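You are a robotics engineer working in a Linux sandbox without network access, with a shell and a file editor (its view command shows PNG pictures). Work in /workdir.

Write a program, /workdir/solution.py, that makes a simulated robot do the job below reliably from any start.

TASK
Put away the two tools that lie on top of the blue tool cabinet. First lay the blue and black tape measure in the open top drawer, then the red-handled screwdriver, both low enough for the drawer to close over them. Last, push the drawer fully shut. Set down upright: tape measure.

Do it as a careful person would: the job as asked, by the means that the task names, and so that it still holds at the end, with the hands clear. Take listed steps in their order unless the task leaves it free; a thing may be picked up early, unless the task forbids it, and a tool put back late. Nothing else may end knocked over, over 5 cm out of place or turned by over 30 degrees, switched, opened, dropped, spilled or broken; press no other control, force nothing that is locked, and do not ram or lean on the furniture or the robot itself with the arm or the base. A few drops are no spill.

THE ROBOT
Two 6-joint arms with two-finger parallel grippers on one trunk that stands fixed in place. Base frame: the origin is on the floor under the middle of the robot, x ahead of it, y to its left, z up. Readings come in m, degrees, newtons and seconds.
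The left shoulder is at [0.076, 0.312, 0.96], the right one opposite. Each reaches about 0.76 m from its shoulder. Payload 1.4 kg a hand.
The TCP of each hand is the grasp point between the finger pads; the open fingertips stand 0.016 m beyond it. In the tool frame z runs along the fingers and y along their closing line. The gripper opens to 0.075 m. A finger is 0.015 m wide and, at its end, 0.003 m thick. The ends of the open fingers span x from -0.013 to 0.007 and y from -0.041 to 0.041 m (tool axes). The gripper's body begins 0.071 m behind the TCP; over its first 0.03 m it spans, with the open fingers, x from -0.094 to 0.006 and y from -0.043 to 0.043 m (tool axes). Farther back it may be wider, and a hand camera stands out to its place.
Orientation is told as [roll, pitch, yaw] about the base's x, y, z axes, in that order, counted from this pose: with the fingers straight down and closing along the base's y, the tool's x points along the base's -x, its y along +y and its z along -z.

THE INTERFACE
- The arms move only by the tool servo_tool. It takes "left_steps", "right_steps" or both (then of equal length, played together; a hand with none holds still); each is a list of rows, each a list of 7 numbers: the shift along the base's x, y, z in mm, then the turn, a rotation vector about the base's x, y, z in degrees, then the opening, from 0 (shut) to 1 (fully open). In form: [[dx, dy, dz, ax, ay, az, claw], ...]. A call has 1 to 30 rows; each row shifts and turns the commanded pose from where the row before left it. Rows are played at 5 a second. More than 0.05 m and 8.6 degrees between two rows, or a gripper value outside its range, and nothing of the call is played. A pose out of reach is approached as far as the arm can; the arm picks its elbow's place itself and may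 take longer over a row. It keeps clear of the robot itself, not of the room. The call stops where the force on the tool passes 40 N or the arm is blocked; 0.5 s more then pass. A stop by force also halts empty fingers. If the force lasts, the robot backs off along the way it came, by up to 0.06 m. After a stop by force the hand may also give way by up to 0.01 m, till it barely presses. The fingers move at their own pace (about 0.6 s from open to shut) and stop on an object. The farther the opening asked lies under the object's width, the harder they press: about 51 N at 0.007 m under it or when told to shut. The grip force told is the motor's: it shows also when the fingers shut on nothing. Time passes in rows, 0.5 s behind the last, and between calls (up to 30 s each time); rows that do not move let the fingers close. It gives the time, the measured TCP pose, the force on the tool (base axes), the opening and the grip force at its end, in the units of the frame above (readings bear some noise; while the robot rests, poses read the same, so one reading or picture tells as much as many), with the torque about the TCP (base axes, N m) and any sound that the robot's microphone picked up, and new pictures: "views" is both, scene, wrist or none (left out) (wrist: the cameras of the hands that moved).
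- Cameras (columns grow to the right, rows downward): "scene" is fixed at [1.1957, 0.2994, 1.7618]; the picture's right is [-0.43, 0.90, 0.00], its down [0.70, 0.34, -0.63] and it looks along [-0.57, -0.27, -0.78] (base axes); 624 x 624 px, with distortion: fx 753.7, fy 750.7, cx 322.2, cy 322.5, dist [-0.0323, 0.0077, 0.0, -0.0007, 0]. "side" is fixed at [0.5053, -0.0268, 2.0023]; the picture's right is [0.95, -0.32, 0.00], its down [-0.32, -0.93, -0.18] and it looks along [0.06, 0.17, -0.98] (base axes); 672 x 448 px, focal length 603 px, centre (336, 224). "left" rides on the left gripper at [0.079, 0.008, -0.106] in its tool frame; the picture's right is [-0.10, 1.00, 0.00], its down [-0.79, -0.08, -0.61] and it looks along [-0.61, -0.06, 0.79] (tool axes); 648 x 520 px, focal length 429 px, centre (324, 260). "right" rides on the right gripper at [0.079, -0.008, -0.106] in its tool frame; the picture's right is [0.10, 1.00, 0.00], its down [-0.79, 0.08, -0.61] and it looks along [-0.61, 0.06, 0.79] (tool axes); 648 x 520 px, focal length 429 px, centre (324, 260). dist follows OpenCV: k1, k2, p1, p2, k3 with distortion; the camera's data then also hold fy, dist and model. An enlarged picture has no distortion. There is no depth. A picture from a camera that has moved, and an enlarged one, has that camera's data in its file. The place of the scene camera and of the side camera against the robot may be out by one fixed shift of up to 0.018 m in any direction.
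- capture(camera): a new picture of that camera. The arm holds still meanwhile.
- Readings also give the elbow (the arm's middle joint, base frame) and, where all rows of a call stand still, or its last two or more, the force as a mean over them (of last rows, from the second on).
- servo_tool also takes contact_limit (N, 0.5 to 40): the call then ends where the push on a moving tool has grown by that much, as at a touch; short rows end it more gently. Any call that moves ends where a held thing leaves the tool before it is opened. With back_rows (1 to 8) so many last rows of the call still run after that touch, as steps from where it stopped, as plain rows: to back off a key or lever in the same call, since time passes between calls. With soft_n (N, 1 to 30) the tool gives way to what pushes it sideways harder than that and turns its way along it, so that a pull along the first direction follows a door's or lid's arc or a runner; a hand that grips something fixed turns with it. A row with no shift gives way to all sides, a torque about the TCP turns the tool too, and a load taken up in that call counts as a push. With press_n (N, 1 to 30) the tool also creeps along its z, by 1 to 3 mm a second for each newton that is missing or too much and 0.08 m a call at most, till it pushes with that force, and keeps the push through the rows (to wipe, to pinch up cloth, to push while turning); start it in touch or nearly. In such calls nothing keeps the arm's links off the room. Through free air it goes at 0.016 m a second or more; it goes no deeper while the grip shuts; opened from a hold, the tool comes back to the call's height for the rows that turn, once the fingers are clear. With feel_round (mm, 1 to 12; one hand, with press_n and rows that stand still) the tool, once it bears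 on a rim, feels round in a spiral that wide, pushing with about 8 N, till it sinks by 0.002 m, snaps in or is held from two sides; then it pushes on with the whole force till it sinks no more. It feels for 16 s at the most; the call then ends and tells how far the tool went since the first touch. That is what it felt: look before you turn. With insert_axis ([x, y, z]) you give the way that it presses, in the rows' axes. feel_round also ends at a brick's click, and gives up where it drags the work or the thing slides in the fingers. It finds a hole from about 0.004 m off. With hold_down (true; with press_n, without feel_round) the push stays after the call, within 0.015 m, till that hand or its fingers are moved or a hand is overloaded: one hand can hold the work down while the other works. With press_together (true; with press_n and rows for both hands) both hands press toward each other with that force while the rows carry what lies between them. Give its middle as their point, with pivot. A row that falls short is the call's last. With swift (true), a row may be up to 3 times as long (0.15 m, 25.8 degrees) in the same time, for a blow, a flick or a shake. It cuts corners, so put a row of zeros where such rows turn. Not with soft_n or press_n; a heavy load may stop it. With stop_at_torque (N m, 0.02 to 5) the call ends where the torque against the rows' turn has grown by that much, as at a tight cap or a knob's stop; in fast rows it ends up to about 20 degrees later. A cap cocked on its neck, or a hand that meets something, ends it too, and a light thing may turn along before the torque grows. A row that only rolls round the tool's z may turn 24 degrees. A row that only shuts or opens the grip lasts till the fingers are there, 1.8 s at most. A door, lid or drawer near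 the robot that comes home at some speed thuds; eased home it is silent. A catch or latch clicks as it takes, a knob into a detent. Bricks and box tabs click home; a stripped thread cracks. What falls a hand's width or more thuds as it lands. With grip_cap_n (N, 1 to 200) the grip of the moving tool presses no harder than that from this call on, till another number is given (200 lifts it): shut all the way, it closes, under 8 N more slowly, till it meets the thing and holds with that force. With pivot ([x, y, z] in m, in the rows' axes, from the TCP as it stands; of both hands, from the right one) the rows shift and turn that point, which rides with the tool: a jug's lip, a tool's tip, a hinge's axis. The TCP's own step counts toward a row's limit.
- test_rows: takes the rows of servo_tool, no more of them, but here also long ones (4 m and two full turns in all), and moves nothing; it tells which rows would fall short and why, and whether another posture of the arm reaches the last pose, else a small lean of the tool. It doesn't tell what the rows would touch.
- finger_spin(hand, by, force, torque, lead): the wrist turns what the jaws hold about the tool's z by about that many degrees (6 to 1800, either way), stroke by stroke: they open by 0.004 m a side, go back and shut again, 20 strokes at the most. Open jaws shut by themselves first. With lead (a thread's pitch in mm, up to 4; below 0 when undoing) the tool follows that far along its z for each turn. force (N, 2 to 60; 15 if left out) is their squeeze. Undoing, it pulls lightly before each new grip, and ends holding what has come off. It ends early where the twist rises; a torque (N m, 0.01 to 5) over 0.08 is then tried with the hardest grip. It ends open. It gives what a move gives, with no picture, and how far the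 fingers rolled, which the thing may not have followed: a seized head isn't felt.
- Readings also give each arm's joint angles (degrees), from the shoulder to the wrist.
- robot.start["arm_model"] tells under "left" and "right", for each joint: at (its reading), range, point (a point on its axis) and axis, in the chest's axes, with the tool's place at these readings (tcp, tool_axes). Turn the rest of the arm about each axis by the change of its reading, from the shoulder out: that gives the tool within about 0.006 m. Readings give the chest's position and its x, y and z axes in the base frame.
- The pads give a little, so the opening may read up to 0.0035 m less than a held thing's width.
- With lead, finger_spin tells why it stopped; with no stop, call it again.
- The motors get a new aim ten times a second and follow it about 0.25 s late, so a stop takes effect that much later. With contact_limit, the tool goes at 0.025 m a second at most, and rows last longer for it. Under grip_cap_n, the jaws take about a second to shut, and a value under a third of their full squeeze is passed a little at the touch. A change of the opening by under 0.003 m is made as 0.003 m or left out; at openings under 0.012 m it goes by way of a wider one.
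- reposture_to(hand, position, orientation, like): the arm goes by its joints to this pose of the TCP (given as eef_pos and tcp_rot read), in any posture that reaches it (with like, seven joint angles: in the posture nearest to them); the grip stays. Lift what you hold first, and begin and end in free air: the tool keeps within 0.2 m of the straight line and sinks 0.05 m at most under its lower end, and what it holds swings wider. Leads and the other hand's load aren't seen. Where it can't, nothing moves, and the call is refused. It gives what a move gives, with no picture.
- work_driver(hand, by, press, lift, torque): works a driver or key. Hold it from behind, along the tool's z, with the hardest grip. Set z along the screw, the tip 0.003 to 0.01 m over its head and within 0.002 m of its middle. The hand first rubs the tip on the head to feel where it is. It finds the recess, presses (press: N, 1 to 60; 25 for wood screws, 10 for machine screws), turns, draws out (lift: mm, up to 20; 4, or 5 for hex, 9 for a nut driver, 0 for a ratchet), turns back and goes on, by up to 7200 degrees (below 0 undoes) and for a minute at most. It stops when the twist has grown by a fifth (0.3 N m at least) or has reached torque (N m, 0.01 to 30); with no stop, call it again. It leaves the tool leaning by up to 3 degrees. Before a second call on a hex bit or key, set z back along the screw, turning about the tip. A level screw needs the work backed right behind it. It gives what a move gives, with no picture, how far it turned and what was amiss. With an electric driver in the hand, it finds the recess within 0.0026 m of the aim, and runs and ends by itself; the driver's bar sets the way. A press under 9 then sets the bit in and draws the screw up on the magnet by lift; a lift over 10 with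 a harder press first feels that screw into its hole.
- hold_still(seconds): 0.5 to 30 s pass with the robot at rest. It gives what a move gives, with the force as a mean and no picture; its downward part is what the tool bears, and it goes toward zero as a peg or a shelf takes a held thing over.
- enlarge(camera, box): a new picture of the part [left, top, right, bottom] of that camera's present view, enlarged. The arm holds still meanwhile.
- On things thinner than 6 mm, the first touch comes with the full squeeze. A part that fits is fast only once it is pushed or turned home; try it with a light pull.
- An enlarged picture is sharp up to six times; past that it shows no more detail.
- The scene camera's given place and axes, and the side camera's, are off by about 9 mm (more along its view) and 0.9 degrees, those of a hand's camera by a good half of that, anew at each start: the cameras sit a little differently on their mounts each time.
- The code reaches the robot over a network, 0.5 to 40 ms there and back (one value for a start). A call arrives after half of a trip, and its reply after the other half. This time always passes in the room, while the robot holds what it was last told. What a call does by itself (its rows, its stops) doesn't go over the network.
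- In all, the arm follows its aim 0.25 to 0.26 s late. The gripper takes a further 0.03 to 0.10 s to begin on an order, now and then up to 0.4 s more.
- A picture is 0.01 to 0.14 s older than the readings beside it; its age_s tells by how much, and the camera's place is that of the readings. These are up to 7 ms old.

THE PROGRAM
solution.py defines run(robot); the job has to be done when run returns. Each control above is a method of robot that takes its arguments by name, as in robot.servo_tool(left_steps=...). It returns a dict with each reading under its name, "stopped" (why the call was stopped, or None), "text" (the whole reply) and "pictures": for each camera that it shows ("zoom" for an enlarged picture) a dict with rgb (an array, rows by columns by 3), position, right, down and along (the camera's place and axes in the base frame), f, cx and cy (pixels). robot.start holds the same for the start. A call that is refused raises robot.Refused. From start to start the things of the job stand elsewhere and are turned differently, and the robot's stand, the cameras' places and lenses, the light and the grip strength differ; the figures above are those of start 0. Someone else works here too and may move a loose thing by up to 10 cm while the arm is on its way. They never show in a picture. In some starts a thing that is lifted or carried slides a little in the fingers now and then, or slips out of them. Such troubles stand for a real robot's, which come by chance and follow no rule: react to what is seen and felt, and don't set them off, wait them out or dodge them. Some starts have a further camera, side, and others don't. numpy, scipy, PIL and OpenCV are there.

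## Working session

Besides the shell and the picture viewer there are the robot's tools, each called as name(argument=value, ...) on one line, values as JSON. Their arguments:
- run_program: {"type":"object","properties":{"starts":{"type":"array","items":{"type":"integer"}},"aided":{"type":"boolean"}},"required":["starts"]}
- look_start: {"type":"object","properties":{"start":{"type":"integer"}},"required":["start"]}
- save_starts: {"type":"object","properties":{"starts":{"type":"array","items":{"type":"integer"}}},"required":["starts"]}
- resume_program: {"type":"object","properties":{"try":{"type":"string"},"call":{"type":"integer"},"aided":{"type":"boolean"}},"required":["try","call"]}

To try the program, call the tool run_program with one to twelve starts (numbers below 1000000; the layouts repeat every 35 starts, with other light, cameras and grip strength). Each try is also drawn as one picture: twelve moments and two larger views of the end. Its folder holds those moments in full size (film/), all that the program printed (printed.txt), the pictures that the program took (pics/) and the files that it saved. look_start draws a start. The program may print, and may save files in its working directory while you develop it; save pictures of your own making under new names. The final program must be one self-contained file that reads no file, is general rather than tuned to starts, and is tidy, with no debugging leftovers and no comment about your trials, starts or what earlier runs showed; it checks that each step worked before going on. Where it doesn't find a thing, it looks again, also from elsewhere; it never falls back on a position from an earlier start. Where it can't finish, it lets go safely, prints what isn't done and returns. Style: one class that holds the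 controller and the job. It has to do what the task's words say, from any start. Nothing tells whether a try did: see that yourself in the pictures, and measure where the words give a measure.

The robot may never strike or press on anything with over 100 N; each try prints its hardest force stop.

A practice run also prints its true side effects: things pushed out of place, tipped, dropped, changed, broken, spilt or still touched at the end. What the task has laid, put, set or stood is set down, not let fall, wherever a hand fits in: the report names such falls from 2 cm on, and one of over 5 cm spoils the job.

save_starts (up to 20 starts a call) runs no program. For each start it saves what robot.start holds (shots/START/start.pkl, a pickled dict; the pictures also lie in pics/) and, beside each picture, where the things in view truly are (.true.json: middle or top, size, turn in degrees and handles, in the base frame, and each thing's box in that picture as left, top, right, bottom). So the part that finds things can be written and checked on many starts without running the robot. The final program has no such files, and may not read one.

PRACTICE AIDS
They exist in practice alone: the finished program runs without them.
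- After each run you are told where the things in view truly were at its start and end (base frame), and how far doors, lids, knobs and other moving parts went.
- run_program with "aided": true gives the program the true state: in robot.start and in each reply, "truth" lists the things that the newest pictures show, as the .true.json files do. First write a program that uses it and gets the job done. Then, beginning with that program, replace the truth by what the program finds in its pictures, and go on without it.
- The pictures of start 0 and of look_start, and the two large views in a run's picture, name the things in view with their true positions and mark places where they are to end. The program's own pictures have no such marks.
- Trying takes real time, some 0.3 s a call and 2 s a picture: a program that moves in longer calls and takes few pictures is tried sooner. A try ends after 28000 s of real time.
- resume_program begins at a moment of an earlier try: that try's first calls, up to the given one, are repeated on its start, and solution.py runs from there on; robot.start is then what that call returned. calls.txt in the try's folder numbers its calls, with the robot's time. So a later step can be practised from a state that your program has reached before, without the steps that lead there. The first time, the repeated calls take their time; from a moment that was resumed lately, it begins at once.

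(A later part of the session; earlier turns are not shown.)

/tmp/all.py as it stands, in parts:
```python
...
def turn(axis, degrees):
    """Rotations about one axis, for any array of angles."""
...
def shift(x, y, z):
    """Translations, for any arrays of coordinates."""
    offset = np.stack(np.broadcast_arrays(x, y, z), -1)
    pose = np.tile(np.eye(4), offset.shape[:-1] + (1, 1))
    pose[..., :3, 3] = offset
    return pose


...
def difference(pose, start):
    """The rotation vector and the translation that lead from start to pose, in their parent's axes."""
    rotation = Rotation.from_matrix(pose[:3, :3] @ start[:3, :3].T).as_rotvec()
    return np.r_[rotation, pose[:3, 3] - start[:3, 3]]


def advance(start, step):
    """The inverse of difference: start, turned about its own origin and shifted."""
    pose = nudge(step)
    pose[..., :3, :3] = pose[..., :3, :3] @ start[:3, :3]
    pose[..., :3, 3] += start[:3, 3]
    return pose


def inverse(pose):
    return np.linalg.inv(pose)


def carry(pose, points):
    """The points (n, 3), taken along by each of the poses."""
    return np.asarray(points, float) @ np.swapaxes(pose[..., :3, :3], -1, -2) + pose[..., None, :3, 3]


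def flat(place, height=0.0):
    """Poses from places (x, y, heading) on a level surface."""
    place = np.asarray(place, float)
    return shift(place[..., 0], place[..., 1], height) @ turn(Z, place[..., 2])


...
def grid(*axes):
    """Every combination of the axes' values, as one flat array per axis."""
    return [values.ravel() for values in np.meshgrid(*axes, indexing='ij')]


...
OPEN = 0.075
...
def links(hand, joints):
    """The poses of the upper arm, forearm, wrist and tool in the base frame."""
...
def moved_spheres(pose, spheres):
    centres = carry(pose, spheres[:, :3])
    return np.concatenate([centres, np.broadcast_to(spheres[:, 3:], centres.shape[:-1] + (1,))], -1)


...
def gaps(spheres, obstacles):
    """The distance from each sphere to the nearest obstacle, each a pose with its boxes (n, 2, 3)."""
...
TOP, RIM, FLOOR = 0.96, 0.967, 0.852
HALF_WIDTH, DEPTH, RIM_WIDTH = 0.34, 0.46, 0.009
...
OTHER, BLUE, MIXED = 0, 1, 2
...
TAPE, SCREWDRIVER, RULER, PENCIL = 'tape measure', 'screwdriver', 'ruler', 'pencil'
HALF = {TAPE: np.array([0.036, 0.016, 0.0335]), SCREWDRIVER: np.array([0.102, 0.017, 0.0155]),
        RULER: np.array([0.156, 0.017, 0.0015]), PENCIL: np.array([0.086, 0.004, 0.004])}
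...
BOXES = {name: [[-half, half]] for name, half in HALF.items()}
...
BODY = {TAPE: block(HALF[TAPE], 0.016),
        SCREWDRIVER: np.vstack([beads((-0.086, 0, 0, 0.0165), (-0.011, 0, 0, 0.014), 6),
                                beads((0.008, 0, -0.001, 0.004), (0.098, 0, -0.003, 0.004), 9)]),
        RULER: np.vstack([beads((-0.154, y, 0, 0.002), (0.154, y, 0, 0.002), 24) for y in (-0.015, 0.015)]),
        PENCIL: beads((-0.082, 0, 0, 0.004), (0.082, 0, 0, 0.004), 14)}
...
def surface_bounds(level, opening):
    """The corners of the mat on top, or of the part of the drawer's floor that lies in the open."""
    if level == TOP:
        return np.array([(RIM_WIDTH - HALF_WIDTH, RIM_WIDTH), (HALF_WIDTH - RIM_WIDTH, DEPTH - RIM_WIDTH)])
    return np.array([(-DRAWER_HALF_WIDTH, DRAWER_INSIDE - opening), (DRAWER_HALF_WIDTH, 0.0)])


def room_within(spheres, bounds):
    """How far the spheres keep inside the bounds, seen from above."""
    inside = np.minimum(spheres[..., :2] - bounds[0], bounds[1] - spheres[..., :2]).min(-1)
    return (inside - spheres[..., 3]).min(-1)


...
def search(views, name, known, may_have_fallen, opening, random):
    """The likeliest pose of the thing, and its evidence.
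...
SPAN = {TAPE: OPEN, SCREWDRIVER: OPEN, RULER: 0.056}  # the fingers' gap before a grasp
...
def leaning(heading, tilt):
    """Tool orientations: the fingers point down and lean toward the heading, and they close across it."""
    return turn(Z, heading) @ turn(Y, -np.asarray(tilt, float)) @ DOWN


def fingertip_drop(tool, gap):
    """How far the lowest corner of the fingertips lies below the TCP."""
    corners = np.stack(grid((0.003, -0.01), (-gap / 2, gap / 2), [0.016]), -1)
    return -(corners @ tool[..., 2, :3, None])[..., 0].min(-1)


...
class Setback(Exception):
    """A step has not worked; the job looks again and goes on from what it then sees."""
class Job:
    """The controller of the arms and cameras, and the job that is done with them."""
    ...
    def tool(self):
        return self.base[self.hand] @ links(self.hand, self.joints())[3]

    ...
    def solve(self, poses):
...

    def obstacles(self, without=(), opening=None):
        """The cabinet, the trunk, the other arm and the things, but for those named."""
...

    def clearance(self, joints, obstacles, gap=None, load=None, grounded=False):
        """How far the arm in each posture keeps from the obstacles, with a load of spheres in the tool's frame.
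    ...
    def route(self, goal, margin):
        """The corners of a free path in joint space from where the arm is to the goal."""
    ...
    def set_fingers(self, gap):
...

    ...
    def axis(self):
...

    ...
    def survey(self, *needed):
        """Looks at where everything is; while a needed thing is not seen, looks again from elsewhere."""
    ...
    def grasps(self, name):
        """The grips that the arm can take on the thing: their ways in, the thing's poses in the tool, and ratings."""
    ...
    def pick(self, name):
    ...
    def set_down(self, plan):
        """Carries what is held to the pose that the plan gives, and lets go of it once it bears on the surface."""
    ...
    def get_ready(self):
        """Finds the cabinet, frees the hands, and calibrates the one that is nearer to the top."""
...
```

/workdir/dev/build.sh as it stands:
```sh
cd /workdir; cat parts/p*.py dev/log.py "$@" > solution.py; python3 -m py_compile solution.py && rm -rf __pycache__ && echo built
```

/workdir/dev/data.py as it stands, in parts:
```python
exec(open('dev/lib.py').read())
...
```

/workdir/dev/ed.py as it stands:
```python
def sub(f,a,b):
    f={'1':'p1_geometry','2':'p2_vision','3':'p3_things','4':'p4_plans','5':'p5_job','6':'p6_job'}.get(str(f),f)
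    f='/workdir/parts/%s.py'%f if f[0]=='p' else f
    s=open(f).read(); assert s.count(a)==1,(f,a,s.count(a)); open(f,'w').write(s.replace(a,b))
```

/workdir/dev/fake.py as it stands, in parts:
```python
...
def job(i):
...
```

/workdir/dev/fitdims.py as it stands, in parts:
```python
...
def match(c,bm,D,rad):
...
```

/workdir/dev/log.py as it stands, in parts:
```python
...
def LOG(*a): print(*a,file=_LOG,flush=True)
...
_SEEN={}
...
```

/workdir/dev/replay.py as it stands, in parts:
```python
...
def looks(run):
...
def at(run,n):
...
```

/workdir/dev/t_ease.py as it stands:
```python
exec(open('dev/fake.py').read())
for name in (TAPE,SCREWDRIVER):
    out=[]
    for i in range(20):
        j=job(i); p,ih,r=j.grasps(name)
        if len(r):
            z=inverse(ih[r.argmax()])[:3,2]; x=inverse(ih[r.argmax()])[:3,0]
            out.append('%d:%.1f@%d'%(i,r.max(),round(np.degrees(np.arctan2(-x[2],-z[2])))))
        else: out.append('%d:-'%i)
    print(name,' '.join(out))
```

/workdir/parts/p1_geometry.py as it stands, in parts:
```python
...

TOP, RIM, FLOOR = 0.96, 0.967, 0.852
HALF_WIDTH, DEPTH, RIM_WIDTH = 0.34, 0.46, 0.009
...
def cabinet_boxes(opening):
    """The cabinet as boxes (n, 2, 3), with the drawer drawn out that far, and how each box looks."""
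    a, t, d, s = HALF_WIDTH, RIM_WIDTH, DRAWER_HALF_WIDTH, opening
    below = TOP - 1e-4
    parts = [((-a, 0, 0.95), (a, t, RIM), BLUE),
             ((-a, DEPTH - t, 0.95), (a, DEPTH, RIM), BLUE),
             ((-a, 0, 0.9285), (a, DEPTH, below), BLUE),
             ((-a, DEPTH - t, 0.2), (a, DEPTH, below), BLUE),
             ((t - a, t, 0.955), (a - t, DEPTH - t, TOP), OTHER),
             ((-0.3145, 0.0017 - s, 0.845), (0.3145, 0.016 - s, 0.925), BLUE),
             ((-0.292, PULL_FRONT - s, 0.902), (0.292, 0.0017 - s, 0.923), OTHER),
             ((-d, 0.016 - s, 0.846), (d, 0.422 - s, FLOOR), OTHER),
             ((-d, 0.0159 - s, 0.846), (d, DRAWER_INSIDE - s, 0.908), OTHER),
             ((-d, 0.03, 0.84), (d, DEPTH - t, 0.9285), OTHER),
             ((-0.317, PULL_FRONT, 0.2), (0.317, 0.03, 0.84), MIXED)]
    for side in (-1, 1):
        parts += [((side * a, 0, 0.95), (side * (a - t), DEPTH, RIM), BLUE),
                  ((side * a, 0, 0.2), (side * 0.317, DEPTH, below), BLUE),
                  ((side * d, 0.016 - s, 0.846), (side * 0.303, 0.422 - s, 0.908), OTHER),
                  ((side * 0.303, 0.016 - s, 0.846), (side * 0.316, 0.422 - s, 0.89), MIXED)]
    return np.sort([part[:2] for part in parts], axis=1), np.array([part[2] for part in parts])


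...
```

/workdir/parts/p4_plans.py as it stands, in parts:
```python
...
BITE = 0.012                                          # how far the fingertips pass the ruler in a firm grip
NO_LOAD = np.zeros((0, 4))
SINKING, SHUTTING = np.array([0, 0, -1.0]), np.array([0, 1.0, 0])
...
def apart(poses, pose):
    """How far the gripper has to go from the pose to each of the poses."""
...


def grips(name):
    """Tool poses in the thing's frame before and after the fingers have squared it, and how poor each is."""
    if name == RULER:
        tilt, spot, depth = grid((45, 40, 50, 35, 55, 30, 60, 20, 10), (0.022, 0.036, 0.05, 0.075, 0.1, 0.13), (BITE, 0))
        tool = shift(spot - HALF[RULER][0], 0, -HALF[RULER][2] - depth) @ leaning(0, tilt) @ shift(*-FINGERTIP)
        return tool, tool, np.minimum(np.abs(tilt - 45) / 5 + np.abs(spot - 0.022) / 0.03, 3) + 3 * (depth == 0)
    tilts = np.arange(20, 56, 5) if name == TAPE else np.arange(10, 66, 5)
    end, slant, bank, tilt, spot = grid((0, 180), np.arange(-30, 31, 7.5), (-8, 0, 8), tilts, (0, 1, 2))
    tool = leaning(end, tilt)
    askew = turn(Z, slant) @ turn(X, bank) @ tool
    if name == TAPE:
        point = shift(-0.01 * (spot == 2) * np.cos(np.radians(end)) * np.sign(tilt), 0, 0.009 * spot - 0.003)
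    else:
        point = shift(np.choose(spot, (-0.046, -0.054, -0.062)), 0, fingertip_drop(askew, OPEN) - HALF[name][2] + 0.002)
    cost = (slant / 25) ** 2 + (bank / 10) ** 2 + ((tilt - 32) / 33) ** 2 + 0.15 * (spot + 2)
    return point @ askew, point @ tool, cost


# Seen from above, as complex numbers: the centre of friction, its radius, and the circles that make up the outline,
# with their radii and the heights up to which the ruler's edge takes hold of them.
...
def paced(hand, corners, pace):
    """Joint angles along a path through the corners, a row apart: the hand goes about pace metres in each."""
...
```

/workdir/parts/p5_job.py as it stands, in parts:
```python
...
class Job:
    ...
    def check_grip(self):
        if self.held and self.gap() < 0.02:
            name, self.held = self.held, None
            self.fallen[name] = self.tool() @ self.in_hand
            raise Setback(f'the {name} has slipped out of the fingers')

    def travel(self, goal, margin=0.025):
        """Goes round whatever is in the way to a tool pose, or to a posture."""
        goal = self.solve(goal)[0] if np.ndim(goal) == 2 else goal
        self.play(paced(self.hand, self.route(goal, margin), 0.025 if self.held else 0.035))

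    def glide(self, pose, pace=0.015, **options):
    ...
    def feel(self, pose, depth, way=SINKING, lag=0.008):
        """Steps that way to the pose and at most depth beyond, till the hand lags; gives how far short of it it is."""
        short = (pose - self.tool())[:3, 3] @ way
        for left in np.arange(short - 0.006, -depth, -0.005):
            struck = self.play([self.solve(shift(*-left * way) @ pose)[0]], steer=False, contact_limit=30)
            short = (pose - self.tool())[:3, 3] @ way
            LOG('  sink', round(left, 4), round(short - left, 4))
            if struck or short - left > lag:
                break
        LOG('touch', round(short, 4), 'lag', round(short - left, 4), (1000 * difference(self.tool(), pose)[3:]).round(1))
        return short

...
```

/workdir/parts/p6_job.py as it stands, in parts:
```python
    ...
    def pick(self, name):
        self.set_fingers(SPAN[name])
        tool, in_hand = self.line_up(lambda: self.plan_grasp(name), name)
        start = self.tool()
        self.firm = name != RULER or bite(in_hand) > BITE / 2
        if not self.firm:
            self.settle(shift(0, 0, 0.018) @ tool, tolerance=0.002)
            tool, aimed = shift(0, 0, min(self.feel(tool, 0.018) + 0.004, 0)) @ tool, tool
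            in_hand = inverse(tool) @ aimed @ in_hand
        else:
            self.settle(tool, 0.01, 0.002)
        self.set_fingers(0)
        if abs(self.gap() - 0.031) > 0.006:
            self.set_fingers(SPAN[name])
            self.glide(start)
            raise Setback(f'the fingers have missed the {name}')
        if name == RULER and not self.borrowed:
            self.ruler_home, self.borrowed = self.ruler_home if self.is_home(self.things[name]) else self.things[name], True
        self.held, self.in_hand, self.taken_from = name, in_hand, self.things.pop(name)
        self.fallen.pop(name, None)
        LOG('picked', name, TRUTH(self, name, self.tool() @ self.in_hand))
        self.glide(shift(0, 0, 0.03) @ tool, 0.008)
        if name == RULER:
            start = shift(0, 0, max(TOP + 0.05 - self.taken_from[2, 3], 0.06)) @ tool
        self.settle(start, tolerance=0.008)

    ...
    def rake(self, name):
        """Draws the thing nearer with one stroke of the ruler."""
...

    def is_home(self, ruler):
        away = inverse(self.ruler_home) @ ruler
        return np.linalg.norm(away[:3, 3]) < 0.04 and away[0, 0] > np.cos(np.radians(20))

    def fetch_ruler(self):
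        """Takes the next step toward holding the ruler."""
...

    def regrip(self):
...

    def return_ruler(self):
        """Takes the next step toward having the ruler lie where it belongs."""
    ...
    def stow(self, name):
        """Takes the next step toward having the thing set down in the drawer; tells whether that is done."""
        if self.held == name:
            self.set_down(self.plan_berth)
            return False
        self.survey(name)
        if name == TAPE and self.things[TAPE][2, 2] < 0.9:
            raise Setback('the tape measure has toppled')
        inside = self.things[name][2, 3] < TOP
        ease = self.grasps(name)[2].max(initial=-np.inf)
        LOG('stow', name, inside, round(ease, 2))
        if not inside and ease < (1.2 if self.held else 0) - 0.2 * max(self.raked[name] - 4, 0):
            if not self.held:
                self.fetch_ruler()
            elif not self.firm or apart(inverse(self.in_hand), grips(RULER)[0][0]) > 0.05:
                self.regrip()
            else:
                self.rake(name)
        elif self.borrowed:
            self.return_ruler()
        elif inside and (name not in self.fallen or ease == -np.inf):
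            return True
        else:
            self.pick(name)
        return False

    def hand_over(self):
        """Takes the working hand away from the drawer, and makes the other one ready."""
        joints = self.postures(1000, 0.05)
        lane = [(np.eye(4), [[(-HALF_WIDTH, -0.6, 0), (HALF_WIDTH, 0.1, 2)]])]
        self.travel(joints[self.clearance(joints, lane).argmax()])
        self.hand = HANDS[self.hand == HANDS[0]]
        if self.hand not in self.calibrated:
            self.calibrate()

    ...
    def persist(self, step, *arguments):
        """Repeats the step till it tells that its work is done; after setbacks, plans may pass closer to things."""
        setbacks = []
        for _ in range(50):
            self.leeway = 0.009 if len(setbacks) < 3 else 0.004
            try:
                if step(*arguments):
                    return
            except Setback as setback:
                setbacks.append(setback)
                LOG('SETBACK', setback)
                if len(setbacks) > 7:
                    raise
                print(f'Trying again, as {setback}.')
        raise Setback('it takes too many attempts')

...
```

```bash
cd /workdir && python3 - <<'EOF'
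import glob,re
import numpy as np
for d in sorted(glob.glob('runs/01[1-9]*')+glob.glob('runs/02*')):
    try: L=open(d+'/log.txt').read().split('\n')
    except: continue
    t=0;p=None;t0=None;dist=0;last=None
    for l in L:
        m=re.search(r' (\d+)s\b',l)
        if m and l.startswith('  '): t=int(m.group(1))
        m=re.search(r'tcp \[(.*?)\]',l)
        if m:
            p=np.array([float(x) for x in m.group(1).split()])
            if last is not None: dist+=np.linalg.norm(p-last)
            last=p
        if l.startswith('picked'): t0,p0,dist=t,p,0
        m=re.match(r'SETBACK the (\w+).* slipped',l)
        if m and t0 and m.group(1)!='ruler': print(d[5:],m.group(1),'after',t-t0,'s, %.2f m'%dist,'at',p.round(2))
EOF
python3 - <<'EOF'
import cv2,numpy as np,json,glob
ims=[]
for f in sorted(glob.glob('/workdir/runs/021_start4/pics/*_left.png'))[9:13]+sorted(glob.glob('/workdir/runs/022_start42/pics/*_left.png'))[9:11]:
    ims.append(cv2.resize(cv2.imread(f),(430,345)))
cv2.imwrite('/workdir/view/v.png',np.vstack([np.hstack(ims[:3]),np.hstack(ims[3:6])]))
EOF
```

```text
011_start0 tape after 5 s, 0.10 m at [-0.12  0.04  1.05]
012_start0 tape after 4 s, 0.12 m at [-0.19 -0.08  0.99]
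019_start10 tape after 16 s, 0.44 m at [-0.05 -0.2   0.96]
021_start18 screwdriver after 2 s, 0.03 m at [-0.09  0.06  1.01]
021_start18 screwdriver after 4 s, 0.08 m at [-0.15  0.05  1.02]
021_start4 tape after 3 s, 0.08 m at [-0.18  0.09  1.06]
021_start6 screwdriver after 4 s, 0.08 m at [-0.16  0.16  1.04]
022_start42 screwdriver after 8 s, 0.34 m at [-0.07 -0.07  1.05]
```

View /workdir/view/v.png

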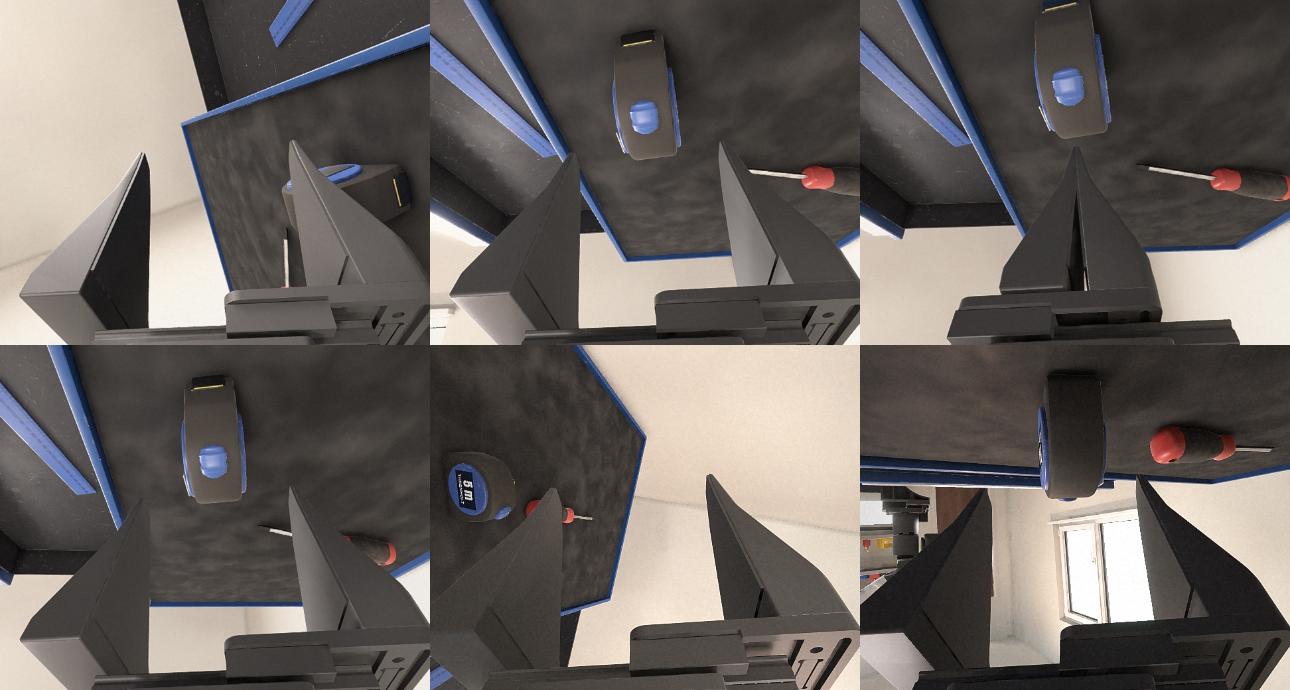

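```bash
cd /workdir && cat dev/x_resume.py dev/x_drag.py | head -60; cat runs/022_start42/calls.txt | sed -n 18,34p | cut -c1-100
```

```text
def run(robot):
    if 'scene' in robot.start.get('pictures',{}): return Job(robot).work()
    j=Job(Resumed(robot)); j.ruler_home=flat([-.074,-.124,16],FLOOR+.0015); j.borrowed=True; j.fallen[RULER]=flat([0,0,16],1.0)
    j.work()
def plan_drag(self,name):
    pose,axis=self.things[name],self.axis()
    spots=np.linspace(-.14,.14,8) if name==RULER else (-.08,-.06)
    spot,swing,tilt,roll,veer,length=grid(spots,(-15,0,15),np.arange(33,69,5),(-95,-80,80,95),(-30,0,30),(0.05,0.09,0.13))
    point=carry(pose,np.c_[spot,0*spot,0*spot+HALF[name][2]])
    out=np.degrees(np.angle(point[:,0]+1j*point[:,1]-axis))
    tool=leaning(out+swing,tilt)@turn(Z,roll)
    tool=shift(*point.T)@tool@shift(.0035,np.sign(tool[:,2,1])*(OPEN/2+.003),-.016)
    way=length*np.exp(1j*np.radians(out+180+veer))
    end=shift(way.real,way.imag,0)@tool
    paths=np.concatenate([raised(tool,(.04,0)),raised(end,(0,.04))],1)
    rating=self.merit(paths,self.obstacles([name]),OPEN,NO_LOAD)+10*length-np.abs(veer)/60-tilt/60-8*np.abs(point[:,0]+1j*point[:,1]-axis)
    b=rating.argmax(); LOG('drag',rating[b],spot[b],swing[b],tilt[b],roll[b],veer[b],length[b],abs(point[b,0]+1j*point[b,1]-axis))
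    if not np.isfinite(rating[b]): raise Setback('no drag')
    return paths[b,0],paths[b,1],paths[b,2]
def drag(self,name,depth=.008):
    self.set_fingers(OPEN)
    first,last=self.line_up(lambda:plan_drag(self,name),name)
    self.settle(shift(0,0,.015)@first,.01,.002)
    self.glide(shift(0,0,-depth)@first,.005,steer=False)
    LOG('above',self.tool()[2,3]-first[2,3],TRUTH(self,name,self.things[name]))
    self.glide(shift(0,0,-depth)@last,.006,steer=False)
    LOG('above',self.tool()[2,3]-first[2,3],TRUTH(self,name,self.things[name]))
    self.glide(shift(0,0,.04)@self.tool())
    self.survey(name)
def run(robot):
    resumed='scene' not in robot.start.get('pictures',{})
    j=Job(Resumed(robot) if resumed else robot); j.get_ready()
    if resumed: j.ruler_home=flat([-.074,-.124,16],FLOOR+.0015)
    name=RULER if resumed else SCREWDRIVER
    j.survey(name)
    for k in range(2):
        try: drag(j,name)
        except Setback as e: LOG('SETBACK',e)
        LOG('ease',j.grasps(name)[2].max(initial=-9))
18 37.8 s capture
19 37.8 s capture
20 37.9 s capture
21 40.3 s servo_tool
22 44.9 s servo_tool
23 45.6 s servo_tool
24 45.7 s capture
25 45.7 s capture
26 45.8 s capture
27 49.2 s servo_tool
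28 50.0 s servo_tool
29 52.1 s servo_tool
30 53.7 s servo_tool
31 55.0 s servo_tool
32 56.4 s servo_tool
33 57.1 s servo_tool
34 64.2 s servo_tool
```

```bash
cd /workdir && cat > dev/x_drop.py <<'EOF'
# fault injection: opens the fingers at a random row of the carry
class Dropper(Job):
    budget=None
    def play(self,path,steer=True,**options):
        if self.held in DROP and self.budget is not None:
            if self.budget<len(path):
                k=self.budget; self.budget=None; name=self.held; r=self.robot
                class R:
                    def servo_tool(s,**kw):
                        key=[x for x in kw if x.endswith('_steps')][0]
                        rows=[list(x) for x in kw[key]]
                        for x in rows[max(len(rows)-2,0):]: x[6]=0.7
                        kw[key]=rows; return r.servo_tool(**kw)
                if k>25: Job.play(self,path[:k-20],False); path=path[k-20:]; k=20
                self.held=None; self.robot=R()
                try: Job.play(self,path[:k+2],False)
                finally: self.robot=r
                self.fallen[name]=self.tool()@self.in_hand; self.set_fingers(0); LOG('DROPPED',name,self.tool()[:3,3].round(3))
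                raise Setback(f'the {name} has been dropped')
            self.budget-=len(path)
        return Job.play(self,path,steer,**options)
EOF
cat > dev/x_drop1.py <<'EOF'
DROP=[TAPE]
def run(robot):
    j=Dropper(robot); j.get_ready(); rnd=np.random.default_rng(int(1e6*abs(j.base[j.hand][0,3])))
    for k in range(5):
        try:
            j.survey(TAPE); p=j.things[TAPE]; t=_SEEN['tape measure']; print('tape at',p[:3,3].round(2),'up %.2f'%p[2,2],'true tilt',t['tilt'],'ease %.1f'%j.grasps(TAPE)[2].max(initial=-9))
            if p[2,2]<.9 or not len(j.grasps(TAPE)[2]): return
            j.budget=int(rnd.integers(4,18) if k<2 else rnd.integers(12,34)); j.pick(TAPE); j.set_down(j.plan_berth); return
        except Setback as e: print(' ',str(e)[-8:],j.tool()[:3,3].round(2),end=' ')
EOF
bash dev/build.sh dev/x_drop.py dev/x_drop1.py
```

```text
built
```

run_program(starts=[0,3,6,13,18], aided=true)

```text
start 0: the program ran to its end; ended at 93 s after 71 calls; force stops 0; side effects: tape measure was dropped, not set down; tape measure was let fall 16 cm into its place; picture: runs/023_start0/film.png
truly, at the start (base frame, m): tape measure middle [0.545, 0.239, 0.993], turned 145.0 degrees; top tool cabinet drawer inside top [0.65, 0.051, 0.852], turned 0.0 degrees; cross screwdriver middle [0.82, 0.252, 0.975], turned -18.0 degrees; top tool cabinet drawer middle [0.65, -0.039, 0.872], slid to 0.3 (shut 0.0, open 0.375); pencil middle [0.498, -0.107, 0.856], turned 0.0 degrees; ruler middle [0.576, 0.008, 0.854], turned 16.0 degrees; hex key middle [0.476, 0.155, 0.855], turned 5.0 degrees
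truly, at the end (base frame, m): tape measure middle [0.456, 0.071, 0.886], turned 171.0 degrees; top tool cabinet drawer inside top [0.65, 0.051, 0.852], turned 0.0 degrees; cross screwdriver middle [0.82, 0.252, 0.975], turned -18.0 degrees; top tool cabinet drawer middle [0.65, -0.039, 0.872], slid to 0.3 (shut 0.0, open 0.375); ruler middle [0.576, 0.008, 0.854], turned 16.0 degrees; pencil middle [0.498, -0.107, 0.856], turned 0.0 degrees
truly, parts that move: top tool cabinet drawer slides from 0 (shut) to 375 (open) mm: 300 at the start, 300 to 300 on the way, 300 at the end; second tool cabinet drawer slides from 0 (shut) to 375 (open) mm: 0 at the start, 0 to 0 on the way, 0 at the end
tape at [-0.1   0.11  0.99] up 1.00 true tilt 1 ease 2.2
   dropped [-0.14  0.1   1.07] tape at [-0.14  0.12  0.99] up 1.00 true tilt 1 ease 2.3
   dropped [-0.18  0.06  1.07] tape at [-0.18  0.09  0.99] up 1.00 true tilt 1 ease 2.3
   dropped [-0.18 -0.07  1.05] tape at [-0.19 -0.06  0.89] up 1.00 true tilt 1 ease -9.0

start 3: the program ran to its end; ended at 107 s after 71 calls; force stops 0; side effects: tape measure tipped; ruler was pushed out of place; tape measure was dropped, not set down; tape measure was let fall 17 cm into its place; picture: runs/023_start3/film.png
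truly, at the start (base frame, m): tape measure middle [0.37, 0.512, 0.993], turned 151.0 degrees; top tool cabinet drawer inside top [0.6, 0.351, 0.852], turned 0.0 degrees; cross screwdriver middle [0.584, 0.567, 0.975], turned -153.0 degrees; top tool cabinet drawer middle [0.6, 0.261, 0.872], slid to 0.3 (shut 0.0, open 0.375); hex key middle [0.426, 0.455, 0.855], turned 5.0 degrees
truly, at the end (base frame, m): tape measure middle [0.57, 0.365, 0.868], turned 137.0 degrees; top tool cabinet drawer inside top [0.6, 0.351, 0.852], turned 0.0 degrees; cross screwdriver middle [0.584, 0.567, 0.975], turned -153.0 degrees; top tool cabinet drawer middle [0.6, 0.261, 0.872], slid to 0.3 (shut 0.0, open 0.375); ruler middle [0.596, 0.252, 0.854], turned 5.0 degrees; pencil middle [0.448, 0.193, 0.856], turned 0.0 degrees; hex key middle [0.426, 0.455, 0.855], turned 5.0 degrees
truly, parts that move: top tool cabinet drawer slides from 0 (shut) to 375 (open) mm: 300 at the start, 300 to 300 on the way, 300 at the end
tape at [-0.23  0.08  0.99] up 1.00 true tilt 1 ease 1.6
   dropped [-0.23  0.09  1.05] tape at [-0.28  0.11  0.99] up 1.00 true tilt 1 ease 1.9
   dropped [-0.25  0.1   1.06] tape at [-0.29  0.1   0.99] up 1.00 true tilt 1 ease 1.0
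   dropped [-0.01 -0.11  1.04] tape at [-0.03 -0.06  0.87] up 0.00 true tilt 90 ease -9.0

start 6: the program ran to its end; ended at 143 s after 107 calls; force stops 0; side effects: tape measure was dropped, not set down; tape measure was let fall 13 cm into its place; picture: runs/023_start6/film.png
truly, at the start (base frame, m): tape measure middle [0.354, 0.578, 0.993], turned 95.0 degrees; top tool cabinet drawer inside top [0.6, 0.351, 0.852], turned 0.0 degrees; cross screwdriver middle [0.46, 0.604, 0.975], turned -59.0 degrees; top tool cabinet drawer middle [0.6, 0.261, 0.872], slid to 0.3 (shut 0.0, open 0.375); hex key middle [0.426, 0.455, 0.855], turned 5.0 degrees; ruler middle [0.526, 0.308, 0.854], turned 16.0 degrees
truly, at the end (base frame, m): tape measure middle [0.528, 0.254, 0.886], turned -9.0 degrees; top tool cabinet drawer inside top [0.6, 0.351, 0.852], turned 0.0 degrees; cross screwdriver middle [0.513, 0.575, 0.975], turned -59.0 degrees; top tool cabinet drawer middle [0.6, 0.261, 0.872], slid to 0.2999 (shut 0.0, open 0.375); ruler middle [0.526, 0.308, 0.854], turned 16.0 degrees; pencil middle [0.448, 0.193, 0.856], turned 0.0 degrees; hex key middle [0.426, 0.455, 0.855], turned 5.0 degrees; second tool cabinet drawer middle [0.6, 0.561, 0.779], slid to 0.0 (shut 0.0, open 0.375)
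truly, parts that move: top tool cabinet drawer slides from 0 (shut) to 375 (open) mm: 300 at the start, 299.9 to 300 on the way, 299.9 at the end; second tool cabinet drawer slides from 0 (shut) to 375 (open) mm: 0 at the start, 0 to 0 on the way, 0 at the end; third tool cabinet drawer slides from 0 (shut) to 375 (open) mm: 0 at the start, 0 to 0 on the way, 0 at the end; fourth tool cabinet drawer slides from 0 (shut) to 375 (open) mm: 0 at the start, 0 to 0 on the way, 0 at the end
tape at [-0.25  0.15  0.99] up 1.00 true tilt 1 ease 2.3
   dropped [-0.22  0.11  1.07] tape at [-0.24  0.11  0.99] up 1.00 true tilt 1 ease 2.3
   dropped [-0.14  0.01  1.06] tape at [-0.17  0.06  0.99] up 1.00 true tilt 1 ease 2.3
   dropped [-0.02 -0.18  1.  ] tape at [-0.03 -0.18  0.89] up 1.00 true tilt 1 ease 2.3
   dropped [-0.19 -0.08  1.03] tape at [-0.2  -0.11  0.89] up 1.00 true tilt 1 ease 2.2
   dropped [-0.05 -0.19  1.04]

start 13: the program ran to its end; ended at 62 s after 37 calls; force stops 0; side effects: tape measure tipped; tape measure was dropped, not set down; tape measure was let fall 8 cm into its place; picture: runs/023_start13/film.png
truly, at the start (base frame, m): tape measure middle [0.007, 0.649, 0.993], turned -120.0 degrees; top tool cabinet drawer inside top [0.388, 0.672, 0.852], turned 45.0 degrees; cross screwdriver middle [0.146, 1.02, 0.975], turned -83.0 degrees; top tool cabinet drawer middle [0.452, 0.609, 0.872], slid to 0.3 (shut 0.0, open 0.375); pencil middle [0.393, 0.454, 0.856], turned 45.0 degrees; ruler middle [0.366, 0.59, 0.854], turned 61.0 degrees; hex key middle [0.192, 0.623, 0.855], turned 50.0 degrees
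truly, at the end (base frame, m): tape measure middle [0.047, 0.705, 0.976], turned -130.0 degrees; top tool cabinet drawer inside top [0.388, 0.672, 0.852], turned 45.0 degrees; cross screwdriver middle [0.146, 1.02, 0.975], turned -83.0 degrees; top tool cabinet drawer middle [0.452, 0.609, 0.872], slid to 0.3 (shut 0.0, open 0.375); hex key middle [0.192, 0.623, 0.855], turned 50.0 degrees; ruler middle [0.366, 0.59, 0.854], turned 61.0 degrees; pencil middle [0.393, 0.454, 0.856], turned 45.0 degrees
truly, parts that move: top tool cabinet drawer slides from 0 (shut) to 375 (open) mm: 300 at the start, 300 to 300 on the way, 300 at the end
tape at [-0.28  0.17  0.99] up 1.00 true tilt 1 ease 2.3
   dropped [-0.18  0.11  1.07] tape at [-0.22  0.19  0.98] up -0.00 true tilt 90 ease -9.0

start 18: the program ran to its end; ended at 80 s after 56 calls; force stops 0; side effects: tape measure tipped; tape measure was dropped, not set down; tape measure was let fall 8 cm into its place; picture: runs/023_start18/film.png
truly, at the start (base frame, m): tape measure middle [0.55, 0.257, 0.993], turned -52.0 degrees; top tool cabinet drawer inside top [0.602, -0.105, 0.852], turned -45.0 degrees; cross screwdriver middle [0.693, 0.02, 0.975], turned -35.0 degrees; top tool cabinet drawer middle [0.538, -0.169, 0.872], slid to 0.3 (shut 0.0, open 0.375); pencil middle [0.383, -0.11, 0.856], turned -45.0 degrees; hex key middle [0.552, 0.091, 0.855], turned -40.0 degrees; ruler middle [0.519, -0.083, 0.854], turned -29.0 degrees
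truly, at the end (base frame, m): tape measure middle [0.53, 0.153, 0.976], turned -23.0 degrees; top tool cabinet drawer inside top [0.602, -0.105, 0.852], turned -45.0 degrees; cross screwdriver middle [0.693, 0.02, 0.975], turned -35.0 degrees; top tool cabinet drawer middle [0.538, -0.169, 0.872], slid to 0.3 (shut 0.0, open 0.375); hex key middle [0.552, 0.091, 0.855], turned -40.0 degrees; ruler middle [0.519, -0.083, 0.854], turned -29.0 degrees; pencil middle [0.383, -0.11, 0.856], turned -45.0 degrees
truly, parts that move: top tool cabinet drawer slides from 0 (shut) to 375 (open) mm: 300 at the start, 300 to 300 on the way, 300 at the end; second tool cabinet drawer slides from 0 (shut) to 375 (open) mm: 0 at the start, 0 to 0 on the way, 0 at the end
tape at [-0.29  0.14  0.99] up 1.00 true tilt 1 ease 2.2
   dropped [-0.25  0.02  1.1 ] tape at [-0.26  0.05  0.99] up 1.00 true tilt 1 ease 2.0
   dropped [-0.24  0.    1.09] tape at [-0.23  0.05  0.98] up 0.00 true tilt 90 ease -9.0
```

```bash
cd /workdir && export OMP_NUM_THREADS=1 OPENBLAS_NUM_THREADS=1 && cat > dev/t_cover.py <<'EOF'
exec(open('dev/fake.py').read())
import sys
base_grips=grips
def make(banks,slants,spots,span):
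    def g(name):
        if name==RULER: return base_grips(name)
        tilts = np.arange(20, 56, 5) if name == TAPE else np.arange(10, 66, 7)
        end, slant, bank, tilt, spot = grid((0, 180), slants, banks, tilts, range(len(spots)))
        tool = leaning(end, tilt); askew = turn(Z, slant) @ turn(X, bank) @ tool
        if name == TAPE: point = shift(0,0,0.009*np.minimum(spot,2)-.003)
        else: point = shift(np.array(spots)[spot], 0, fingertip_drop(askew, span) - HALF[name][2] + 0.002)
        ok=(name==TAPE)|(carry(point@askew,[(-.003,0,.016)])[:,0,2]<-.003)
        return (point@askew)[ok],(point@tool)[ok],np.zeros(ok.sum())
    return g
V={'now':(make((-8,0,8),np.arange(-30,31,15),(-.046,-.054,-.062),.075),.075,.009),
   'now4':(make((-8,0,8),np.arange(-30,31,15),(-.046,-.054,-.062),.075),.075,.004),
   'narrow':(make((-8,0,8),np.arange(-30,31,15),(-.046,-.054,-.062),.054),.054,.004),
   'bank':(make(np.arange(-24,25,8),np.arange(-30,31,15),(-.046,-.054,-.062),.054),.054,.004),
   'bank+spots':(make(np.arange(-24,25,8),np.arange(-30,31,15),(-.015,-.046,-.08),.054),.054,.004)}
name=(TAPE,SCREWDRIVER)[int(sys.argv[1])]
for i in (7,3,5,8):
    j=job(i); rnd=np.random.default_rng(1); j.things.pop(SCREWDRIVER); j.things.pop(TAPE)
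    if name==SCREWDRIVER: j.things[TAPE]=flat({7:(-.207,-.078,0),3:(-.02,-.2,0),5:(-.21,-.07,0),8:(-.045,-.19,0)}[i],FLOOR+.0335)
    P=[]
    while len(P)<60:
        x,y=rnd.uniform(-.26,-.03),rnd.uniform(-.2,-.02); h=np.degrees(np.angle(x+1j*y-j.axis()))+rnd.normal()*25+180*rnd.integers(2)
        p=flat([x,y,h],FLOOR+HALF[name][2]); p=p@shift(.046*(name!=TAPE),0,0); s=moved_spheres(p,BODY[name])
        if room_within(s,surface_bounds(FLOOR,.3)+[(0,0),(0,.1)])>0 and (name==TAPE or gaps(s,[(j.things[TAPE],BOXES[TAPE])]).min()>0): P.append((p,y))
    out=[]
    for k,(g,span,lee) in V.items():
        grips=g; SPAN[name]=span; j.leeway=lee; ok=[]
        for p,y in P: j.things[name]=p; ok.append(len(j.grasps(name)[0])>0)
        ok=np.array(ok); lip=np.array([y>-.075 for p,y in P]); out.append('%s %.2f (lip %.2f)'%(k,ok.mean(),ok[lip].mean()))
    print(i,name[:4],' | '.join(out),flush=True)
EOF
python3 dev/t_cover.py 0 > /tmp/a.txt & python3 dev/t_cover.py 1; wait; cat /tmp/a.txt
```

```text
7 scre now 0.50 (lip 0.12) | now4 0.68 (lip 0.19) | narrow 0.62 (lip 0.19) | bank 0.70 (lip 0.31) | bank+spots 0.72 (lip 0.25)
3 scre now 0.75 (lip 0.47) | now4 0.90 (lip 0.71) | narrow 0.88 (lip 0.71) | bank 0.88 (lip 0.71) | bank+spots 0.95 (lip 0.94)
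5 scre now 0.55 (lip 0.00) | now4 0.75 (lip 0.44) | narrow 0.70 (lip 0.22) | bank 0.72 (lip 0.33) | bank+spots 0.80 (lip 0.33)
8 scre now 0.75 (lip 0.63) | now4 0.93 (lip 0.84) | narrow 0.90 (lip 0.79) | bank 0.92 (lip 0.84) | bank+spots 1.00 (lip 1.00)
7 tape now 0.72 (lip 0.24) | now4 0.90 (lip 0.71) | narrow 0.92 (lip 0.76) | bank 0.92 (lip 0.76) | bank+spots 0.92 (lip 0.76)
3 tape now 0.83 (lip 0.52) | now4 0.92 (lip 0.76) | narrow 0.93 (lip 0.81) | bank 0.95 (lip 0.86) | bank+spots 0.95 (lip 0.86)
5 tape now 0.83 (lip 0.52) | now4 0.90 (lip 0.71) | narrow 0.93 (lip 0.81) | bank 0.95 (lip 0.86) | bank+spots 0.95 (lip 0.86)
8 tape now 0.87 (lip 0.62) | now4 0.95 (lip 0.86) | narrow 0.93 (lip 0.81) | bank 0.93 (lip 0.81) | bank+spots 0.93 (lip 0.81)
```

```bash
cd /workdir && export OMP_NUM_THREADS=1 OPENBLAS_NUM_THREADS=1 && python3 - <<'EOF'
exec(open('dev/ed.py').read())
sub(5,'''        """Steps that way to the pose and at most depth beyond, till the hand lags; gives how far short of it it is."""''',
'''        """Steps that way to the pose and at most depth beyond, till the hand lags; gives how far short of it it is.

        The joints also stick in free air, so the lag has to be the greater, the earlier it comes."""''')
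sub(5,"if struck or short - left > lag:","if struck or short - left > lag + np.clip(0.6 * short, 0, 0.01):")
sub(5,'''            self.fallen[name] = self.tool() @ self.in_hand
''','''            self.fallen[name] = self.tool() @ self.in_hand
            self.note_ruler()
''')
sub(5,'''    def travel(self, goal, margin=0.025):
        """Goes round whatever is in the way to a tool pose, or to a posture."""
        goal = self.solve(goal)[0] if np.ndim(goal) == 2 else goal
        self.play(paced(self.hand, self.route(goal, margin), 0.025 if self.held else 0.035))
''','''    def level_route(self, goal):
        """The postures along a path to the tool pose on which a held tool stays low and level, if there is one."""
        start = self.tool()
        poses = advance(start, np.linspace(0, 1, 30)[:, None] * difference(goal, start))
        for height in max(start[2, 3], goal[2, 3]) + np.arange(0, 0.04, 0.01):
            poses[:, 2, 3] = height
            joints, margin = self.solve(np.concatenate([[start], poses, [goal]]))
            room = self.clearance(joints, self.obstacles())
            if margin.min() > 1 and room.min() >= min(room[0], room[-1], 0.012):
                return joints
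        return None

    def travel(self, goal, margin=0.025):
        """Goes round whatever is in the way to a tool pose, or to a posture."""
        corners = self.level_route(goal) if self.held in (TAPE, SCREWDRIVER) else None
        LOG('  level', corners is not None) if self.held in (TAPE, SCREWDRIVER) else 0
        if corners is None:
            corners = self.route(self.solve(goal)[0] if np.ndim(goal) == 2 else goal, margin)
        self.play(paced(self.hand, corners, 0.025 if self.held else 0.035))
''')
sub(6,'''        if name == RULER and not self.borrowed:
            self.ruler_home, self.borrowed = self.ruler_home if self.is_home(self.things[name]) else self.things[name], True
''','''        if name == RULER:
            self.note_ruler()
''')
sub(6,'''    def is_home(self, ruler):''','''    def note_ruler(self):
        """Notes where the ruler belongs, as it may leave its place."""
        if RULER in self.things and not self.borrowed:
            self.ruler_home = self.ruler_home if self.is_home(self.things[RULER]) else self.things[RULER]
            self.borrowed = True

    def is_home(self, ruler):''')
s=open('parts/p6_job.py').read()
a=s.index("        inside = self.things[name][2, 3] < TOP"); b=s.index("    def hand_over(self")
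sub(6,s[a:b],'''        on_top, low = self.things[name][2, 3] > TOP, carry(self.things[name], BODY[name][:, :3])[:, 2].max() < HEADROOM - 0.016
        ease = self.grasps(name)[2].max(initial=-np.inf)
        LOG('stow', name, on_top, low, round(ease, 2))
        if on_top and ease < (1.2 if self.held else 0) - 0.2 * max(self.raked[name] - 4, 0):
            if not self.held:
                self.fetch_ruler()
            elif not self.firm or apart(inverse(self.in_hand), grips(RULER)[0][0]) > 0.05:
                self.regrip()
            else:
                self.rake(name)
        elif self.borrowed and (self.held or name not in self.fallen or ease == -np.inf):
            self.return_ruler()
        elif low and (name not in self.fallen or ease == -np.inf and self.leeway == TIGHT):
            return True
        else:
            self.pick(name)
        return False

''')
sub(1,"TOP, RIM, FLOOR = 0.96, 0.967, 0.852","TOP, RIM, FLOOR, HEADROOM = 0.96, 0.967, 0.852, 0.9285")
sub(1,"((-a, 0, 0.9285), (a, DEPTH","((-a, 0, HEADROOM), (a, DEPTH")
sub(1,"DEPTH - t, 0.9285), OTHER","DEPTH - t, HEADROOM), OTHER")
sub(4,"NO_LOAD = np.zeros((0, 4))","ROOMY, TIGHT = 0.009, 0.004                           # the least room that a plan may leave, at first and at last\nNO_LOAD = np.zeros((0, 4))")
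sub(5,"self.leeway = 0.009  ","self.leeway = ROOMY  ")
sub(6,"self.leeway = 0.009 if len(setbacks) < 3 else 0.004","self.leeway = ROOMY if len(setbacks) < 3 else TIGHT")
s=open('parts/p4_plans.py').read()
a=s.index("    tilts = np.arange(20, 56, 5)"); b=s.index("# Seen from above, as complex")
sub(4,s[a:b],'''    tilts, spots = (np.arange(20, 56, 5), range(3)) if name == TAPE else (np.arange(10, 66, 5), range(5))
    end, slant, bank, tilt, spot = grid((0, 180), np.arange(-30, 31, 7.5), np.arange(-16, 17, 8), tilts, spots)
    tool = leaning(end, tilt)
    askew = turn(Z, slant) @ turn(X, bank) @ tool
    if name == TAPE:
        point = shift(-0.01 * (spot == 2) * np.cos(np.radians(end)), 0, 0.009 * spot - 0.003)
    else:
        along = np.choose(spot, (-0.046, -0.054, -0.062, -0.078, -0.015))
        point = shift(along, 0, fingertip_drop(askew, OPEN) - HALF[name][2] + 0.002)
    cost = (slant / 25) ** 2 + (bank / 10) ** 2 + ((tilt - 32) / 33) ** 2 + np.choose(spot, (0.3, 0.45, 0.6, 2, 3))
    return point @ askew, point @ tool, cost


''')
EOF
cat > dev/t_cover2.py <<'EOF'
exec(open('dev/replay.py').read())
import time
def LOG(*a): pass
j=at('022_start42',-1); j.survey(SCREWDRIVER)
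for lee in (.009,.004):
    j.leeway=lee; t=time.time(); p,ih,r=j.grasps(SCREWDRIVER); print(len(r),r.max(initial=-9),time.time()-t)
b,a,c=grips(SCREWDRIVER); tip=carry(b,[(-.003,0,.016)])[:,0,2]
for bank in (0,8,16): print(bank,np.percentile(tip[np.abs(np.abs(np.degrees(np.arcsin(b[:,2,1])))-bank)<3],(0,50,100)).round(4))
EOF
python3 dev/t_cover2.py; python3 dev/t_ease.py
```

```text
0 -9.0 0.1944563388824463
0 -9.0 0.19629955291748047
0 [-0.0125 -0.0099 -0.0081]
8 [-0.0072 -0.0047 -0.0029]
16 [-0.0022  0.0003  0.0021]
tape measure 0:2.3@30 1:0.8@45 2:- 3:1.9@35 4:2.3@30 5:1.1@45 6:2.1@40 7:0.8@50 8:- 9:2.2@35 10:- 11:- 12:- 13:2.3@30 14:1.3@55 15:- 16:1.4@50 17:- 18:2.1@40 19:1.6@50
screwdriver 0:- 1:2.1@45 2:1.6@40 3:-1.5@45 4:- 5:-1.3@50 6:0.5@45 7:-0.2@50 8:- 9:- 10:- 11:- 12:- 13:- 14:- 15:- 16:- 17:- 18:-1.3@50 19:-
```

```bash
cd /workdir && export OMP_NUM_THREADS=1 OPENBLAS_NUM_THREADS=1 && python3 - <<'EOF'
s=open('dev/t_cover.py').read()
a=s.index("V={"); b=s.index("name=(TAPE")
s=s[:a]+'''S=np.arange(-30,31,15)
V={'now4':(make((-8,0,8),S,(-.046,-.054,-.062),.075),.075,.004),
   'spots':(make((-8,0,8),S,(-.015,-.046,-.062,-.078),.075),.075,.004),
   'spots+shaft':(make((-8,0,8),S,(-.015,-.046,-.062,-.078,.025,.055,.085),.075),.075,.004),
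   'narrow+spots+shaft':(make((-8,0,8),S,(-.015,-.046,-.062,-.078,.025,.055,.085),.054),.054,.004)}
'''+s[b:]
s=s.replace("for i in (7,3,5,8)","for i in eval(sys.argv[2])")
open('dev/t_cover.py','w').write(s)
EOF
python3 dev/t_cover.py 1 7,3 > /tmp/a.txt & python3 dev/t_cover.py 1 5,8; wait; cat /tmp/a.txt
```

```text
5 scre now4 0.75 (lip 0.44) | spots 0.87 (lip 0.44) | spots+shaft 0.93 (lip 0.67) | narrow+spots+shaft 0.90 (lip 0.44)
8 scre now4 0.93 (lip 0.84) | spots 0.97 (lip 0.89) | spots+shaft 0.97 (lip 0.89) | narrow+spots+shaft 0.98 (lip 0.95)
7 scre now4 0.68 (lip 0.19) | spots 0.73 (lip 0.19) | spots+shaft 0.80 (lip 0.44) | narrow+spots+shaft 0.82 (lip 0.50)
3 scre now4 0.90 (lip 0.71) | spots 0.93 (lip 0.82) | spots+shaft 0.98 (lip 0.94) | narrow+spots+shaft 0.97 (lip 0.94)
```

```bash
cd /workdir && export OMP_NUM_THREADS=1 OPENBLAS_NUM_THREADS=1 && python3 - <<'EOF'
exec(open('dev/ed.py').read())
sub(4,"np.arange(-16, 17, 8), tilts, spots)","(-8, 0, 8), tilts, spots)")
EOF
cat > dev/t_level.py <<'EOF'
exec(open('dev/replay.py').read())
def LOG(*a): pass
import sys
for d in sorted(glob.glob('runs/02[12]*')):
    run=d[5:]; _,L=looks(run); out=[]
    for n in range(1,len(L)):
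        h=L[n][1]['held']
        if h in (TAPE,SCREWDRIVER) and L[n-1][1]['held'] is None:
            j=at(run,n); goal=j.tool(); j.state=L[n-1][1]['state']; j.state=dict(j.state); j.state[f'{j.hand}_finger_gap']=.032
            q=j.level_route(goal); r=j.route(j.solve(goal)[0],.025)
            def stat(q):
                q=paced(j.hand,q,.025); T=j.base[j.hand]@links(j.hand,q)[3]@j.in_hand
                return '%d rows z%.2f tilt%d'%(len(q),T[:,2,3].max(),np.degrees(np.arccos(T[:,2,2].min())))
            out.append(h[:4]+' '+('NONE' if q is None else stat(q))+' ('+stat(r)+')')
    print(run,' | '.join(out))
EOF
python3 dev/t_level.py
```

```text
021_start18 tape 16 rows z1.06 tilt0 (17 rows z1.09 tilt10) | scre 16 rows z1.03 tilt0 (16 rows z1.05 tilt4)
021_start19 tape 17 rows z1.04 tilt5 (18 rows z1.07 tilt5) | scre 17 rows z1.03 tilt0 (17 rows z1.05 tilt2)
021_start3 tape 25 rows z1.05 tilt5 (26 rows z1.06 tilt8) | scre 22 rows z1.03 tilt0 (22 rows z1.06 tilt6)
021_start4 tape 14 rows z1.07 tilt0 (13 rows z1.07 tilt2) | scre NONE (30 rows z1.05 tilt5)
021_start5 tape 21 rows z1.05 tilt5 (26 rows z1.14 tilt15) | scre NONE (21 rows z1.03 tilt1)
021_start6 tape NONE (31 rows z1.08 tilt4) | scre 24 rows z1.03 tilt7 (23 rows z1.03 tilt7)
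021_start7 tape NONE (25 rows z1.06 tilt8) | scre 19 rows z1.03 tilt0 (19 rows z1.03 tilt5)
022_start37 tape 28 rows z1.05 tilt0 (28 rows z1.06 tilt7) | scre 24 rows z1.04 tilt0 (24 rows z1.04 tilt3)
022_start38 tape 23 rows z1.05 tilt0 (24 rows z1.10 tilt9) | scre 16 rows z1.03 tilt0 (15 rows z1.03 tilt4)
022_start39 tape 12 rows z1.06 tilt0 (11 rows z1.07 tilt3) | scre NONE (25 rows z1.09 tilt11)
022_start42 tape 29 rows z1.05 tilt0 (29 rows z1.10 tilt8)
022_start43 tape 26 rows z1.05 tilt5 (26 rows z1.08 tilt9) | scre 18 rows z1.02 tilt0 (20 rows z1.07 tilt11)
022_start44 tape 10 rows z1.05 tilt0 (10 rows z1.07 tilt5) | scre 22 rows z1.03 tilt0 (21 rows z1.03 tilt5)
022_start45 tape 15 rows z1.05 tilt0 (18 rows z1.11 tilt8) | scre 21 rows z1.02 tilt0 (21 rows z1.07 tilt8)
022_start50 tape 25 rows z1.04 tilt0 (25 rows z1.08 tilt7) | scre 18 rows z1.03 tilt0 (19 rows z1.07 tilt8)
```

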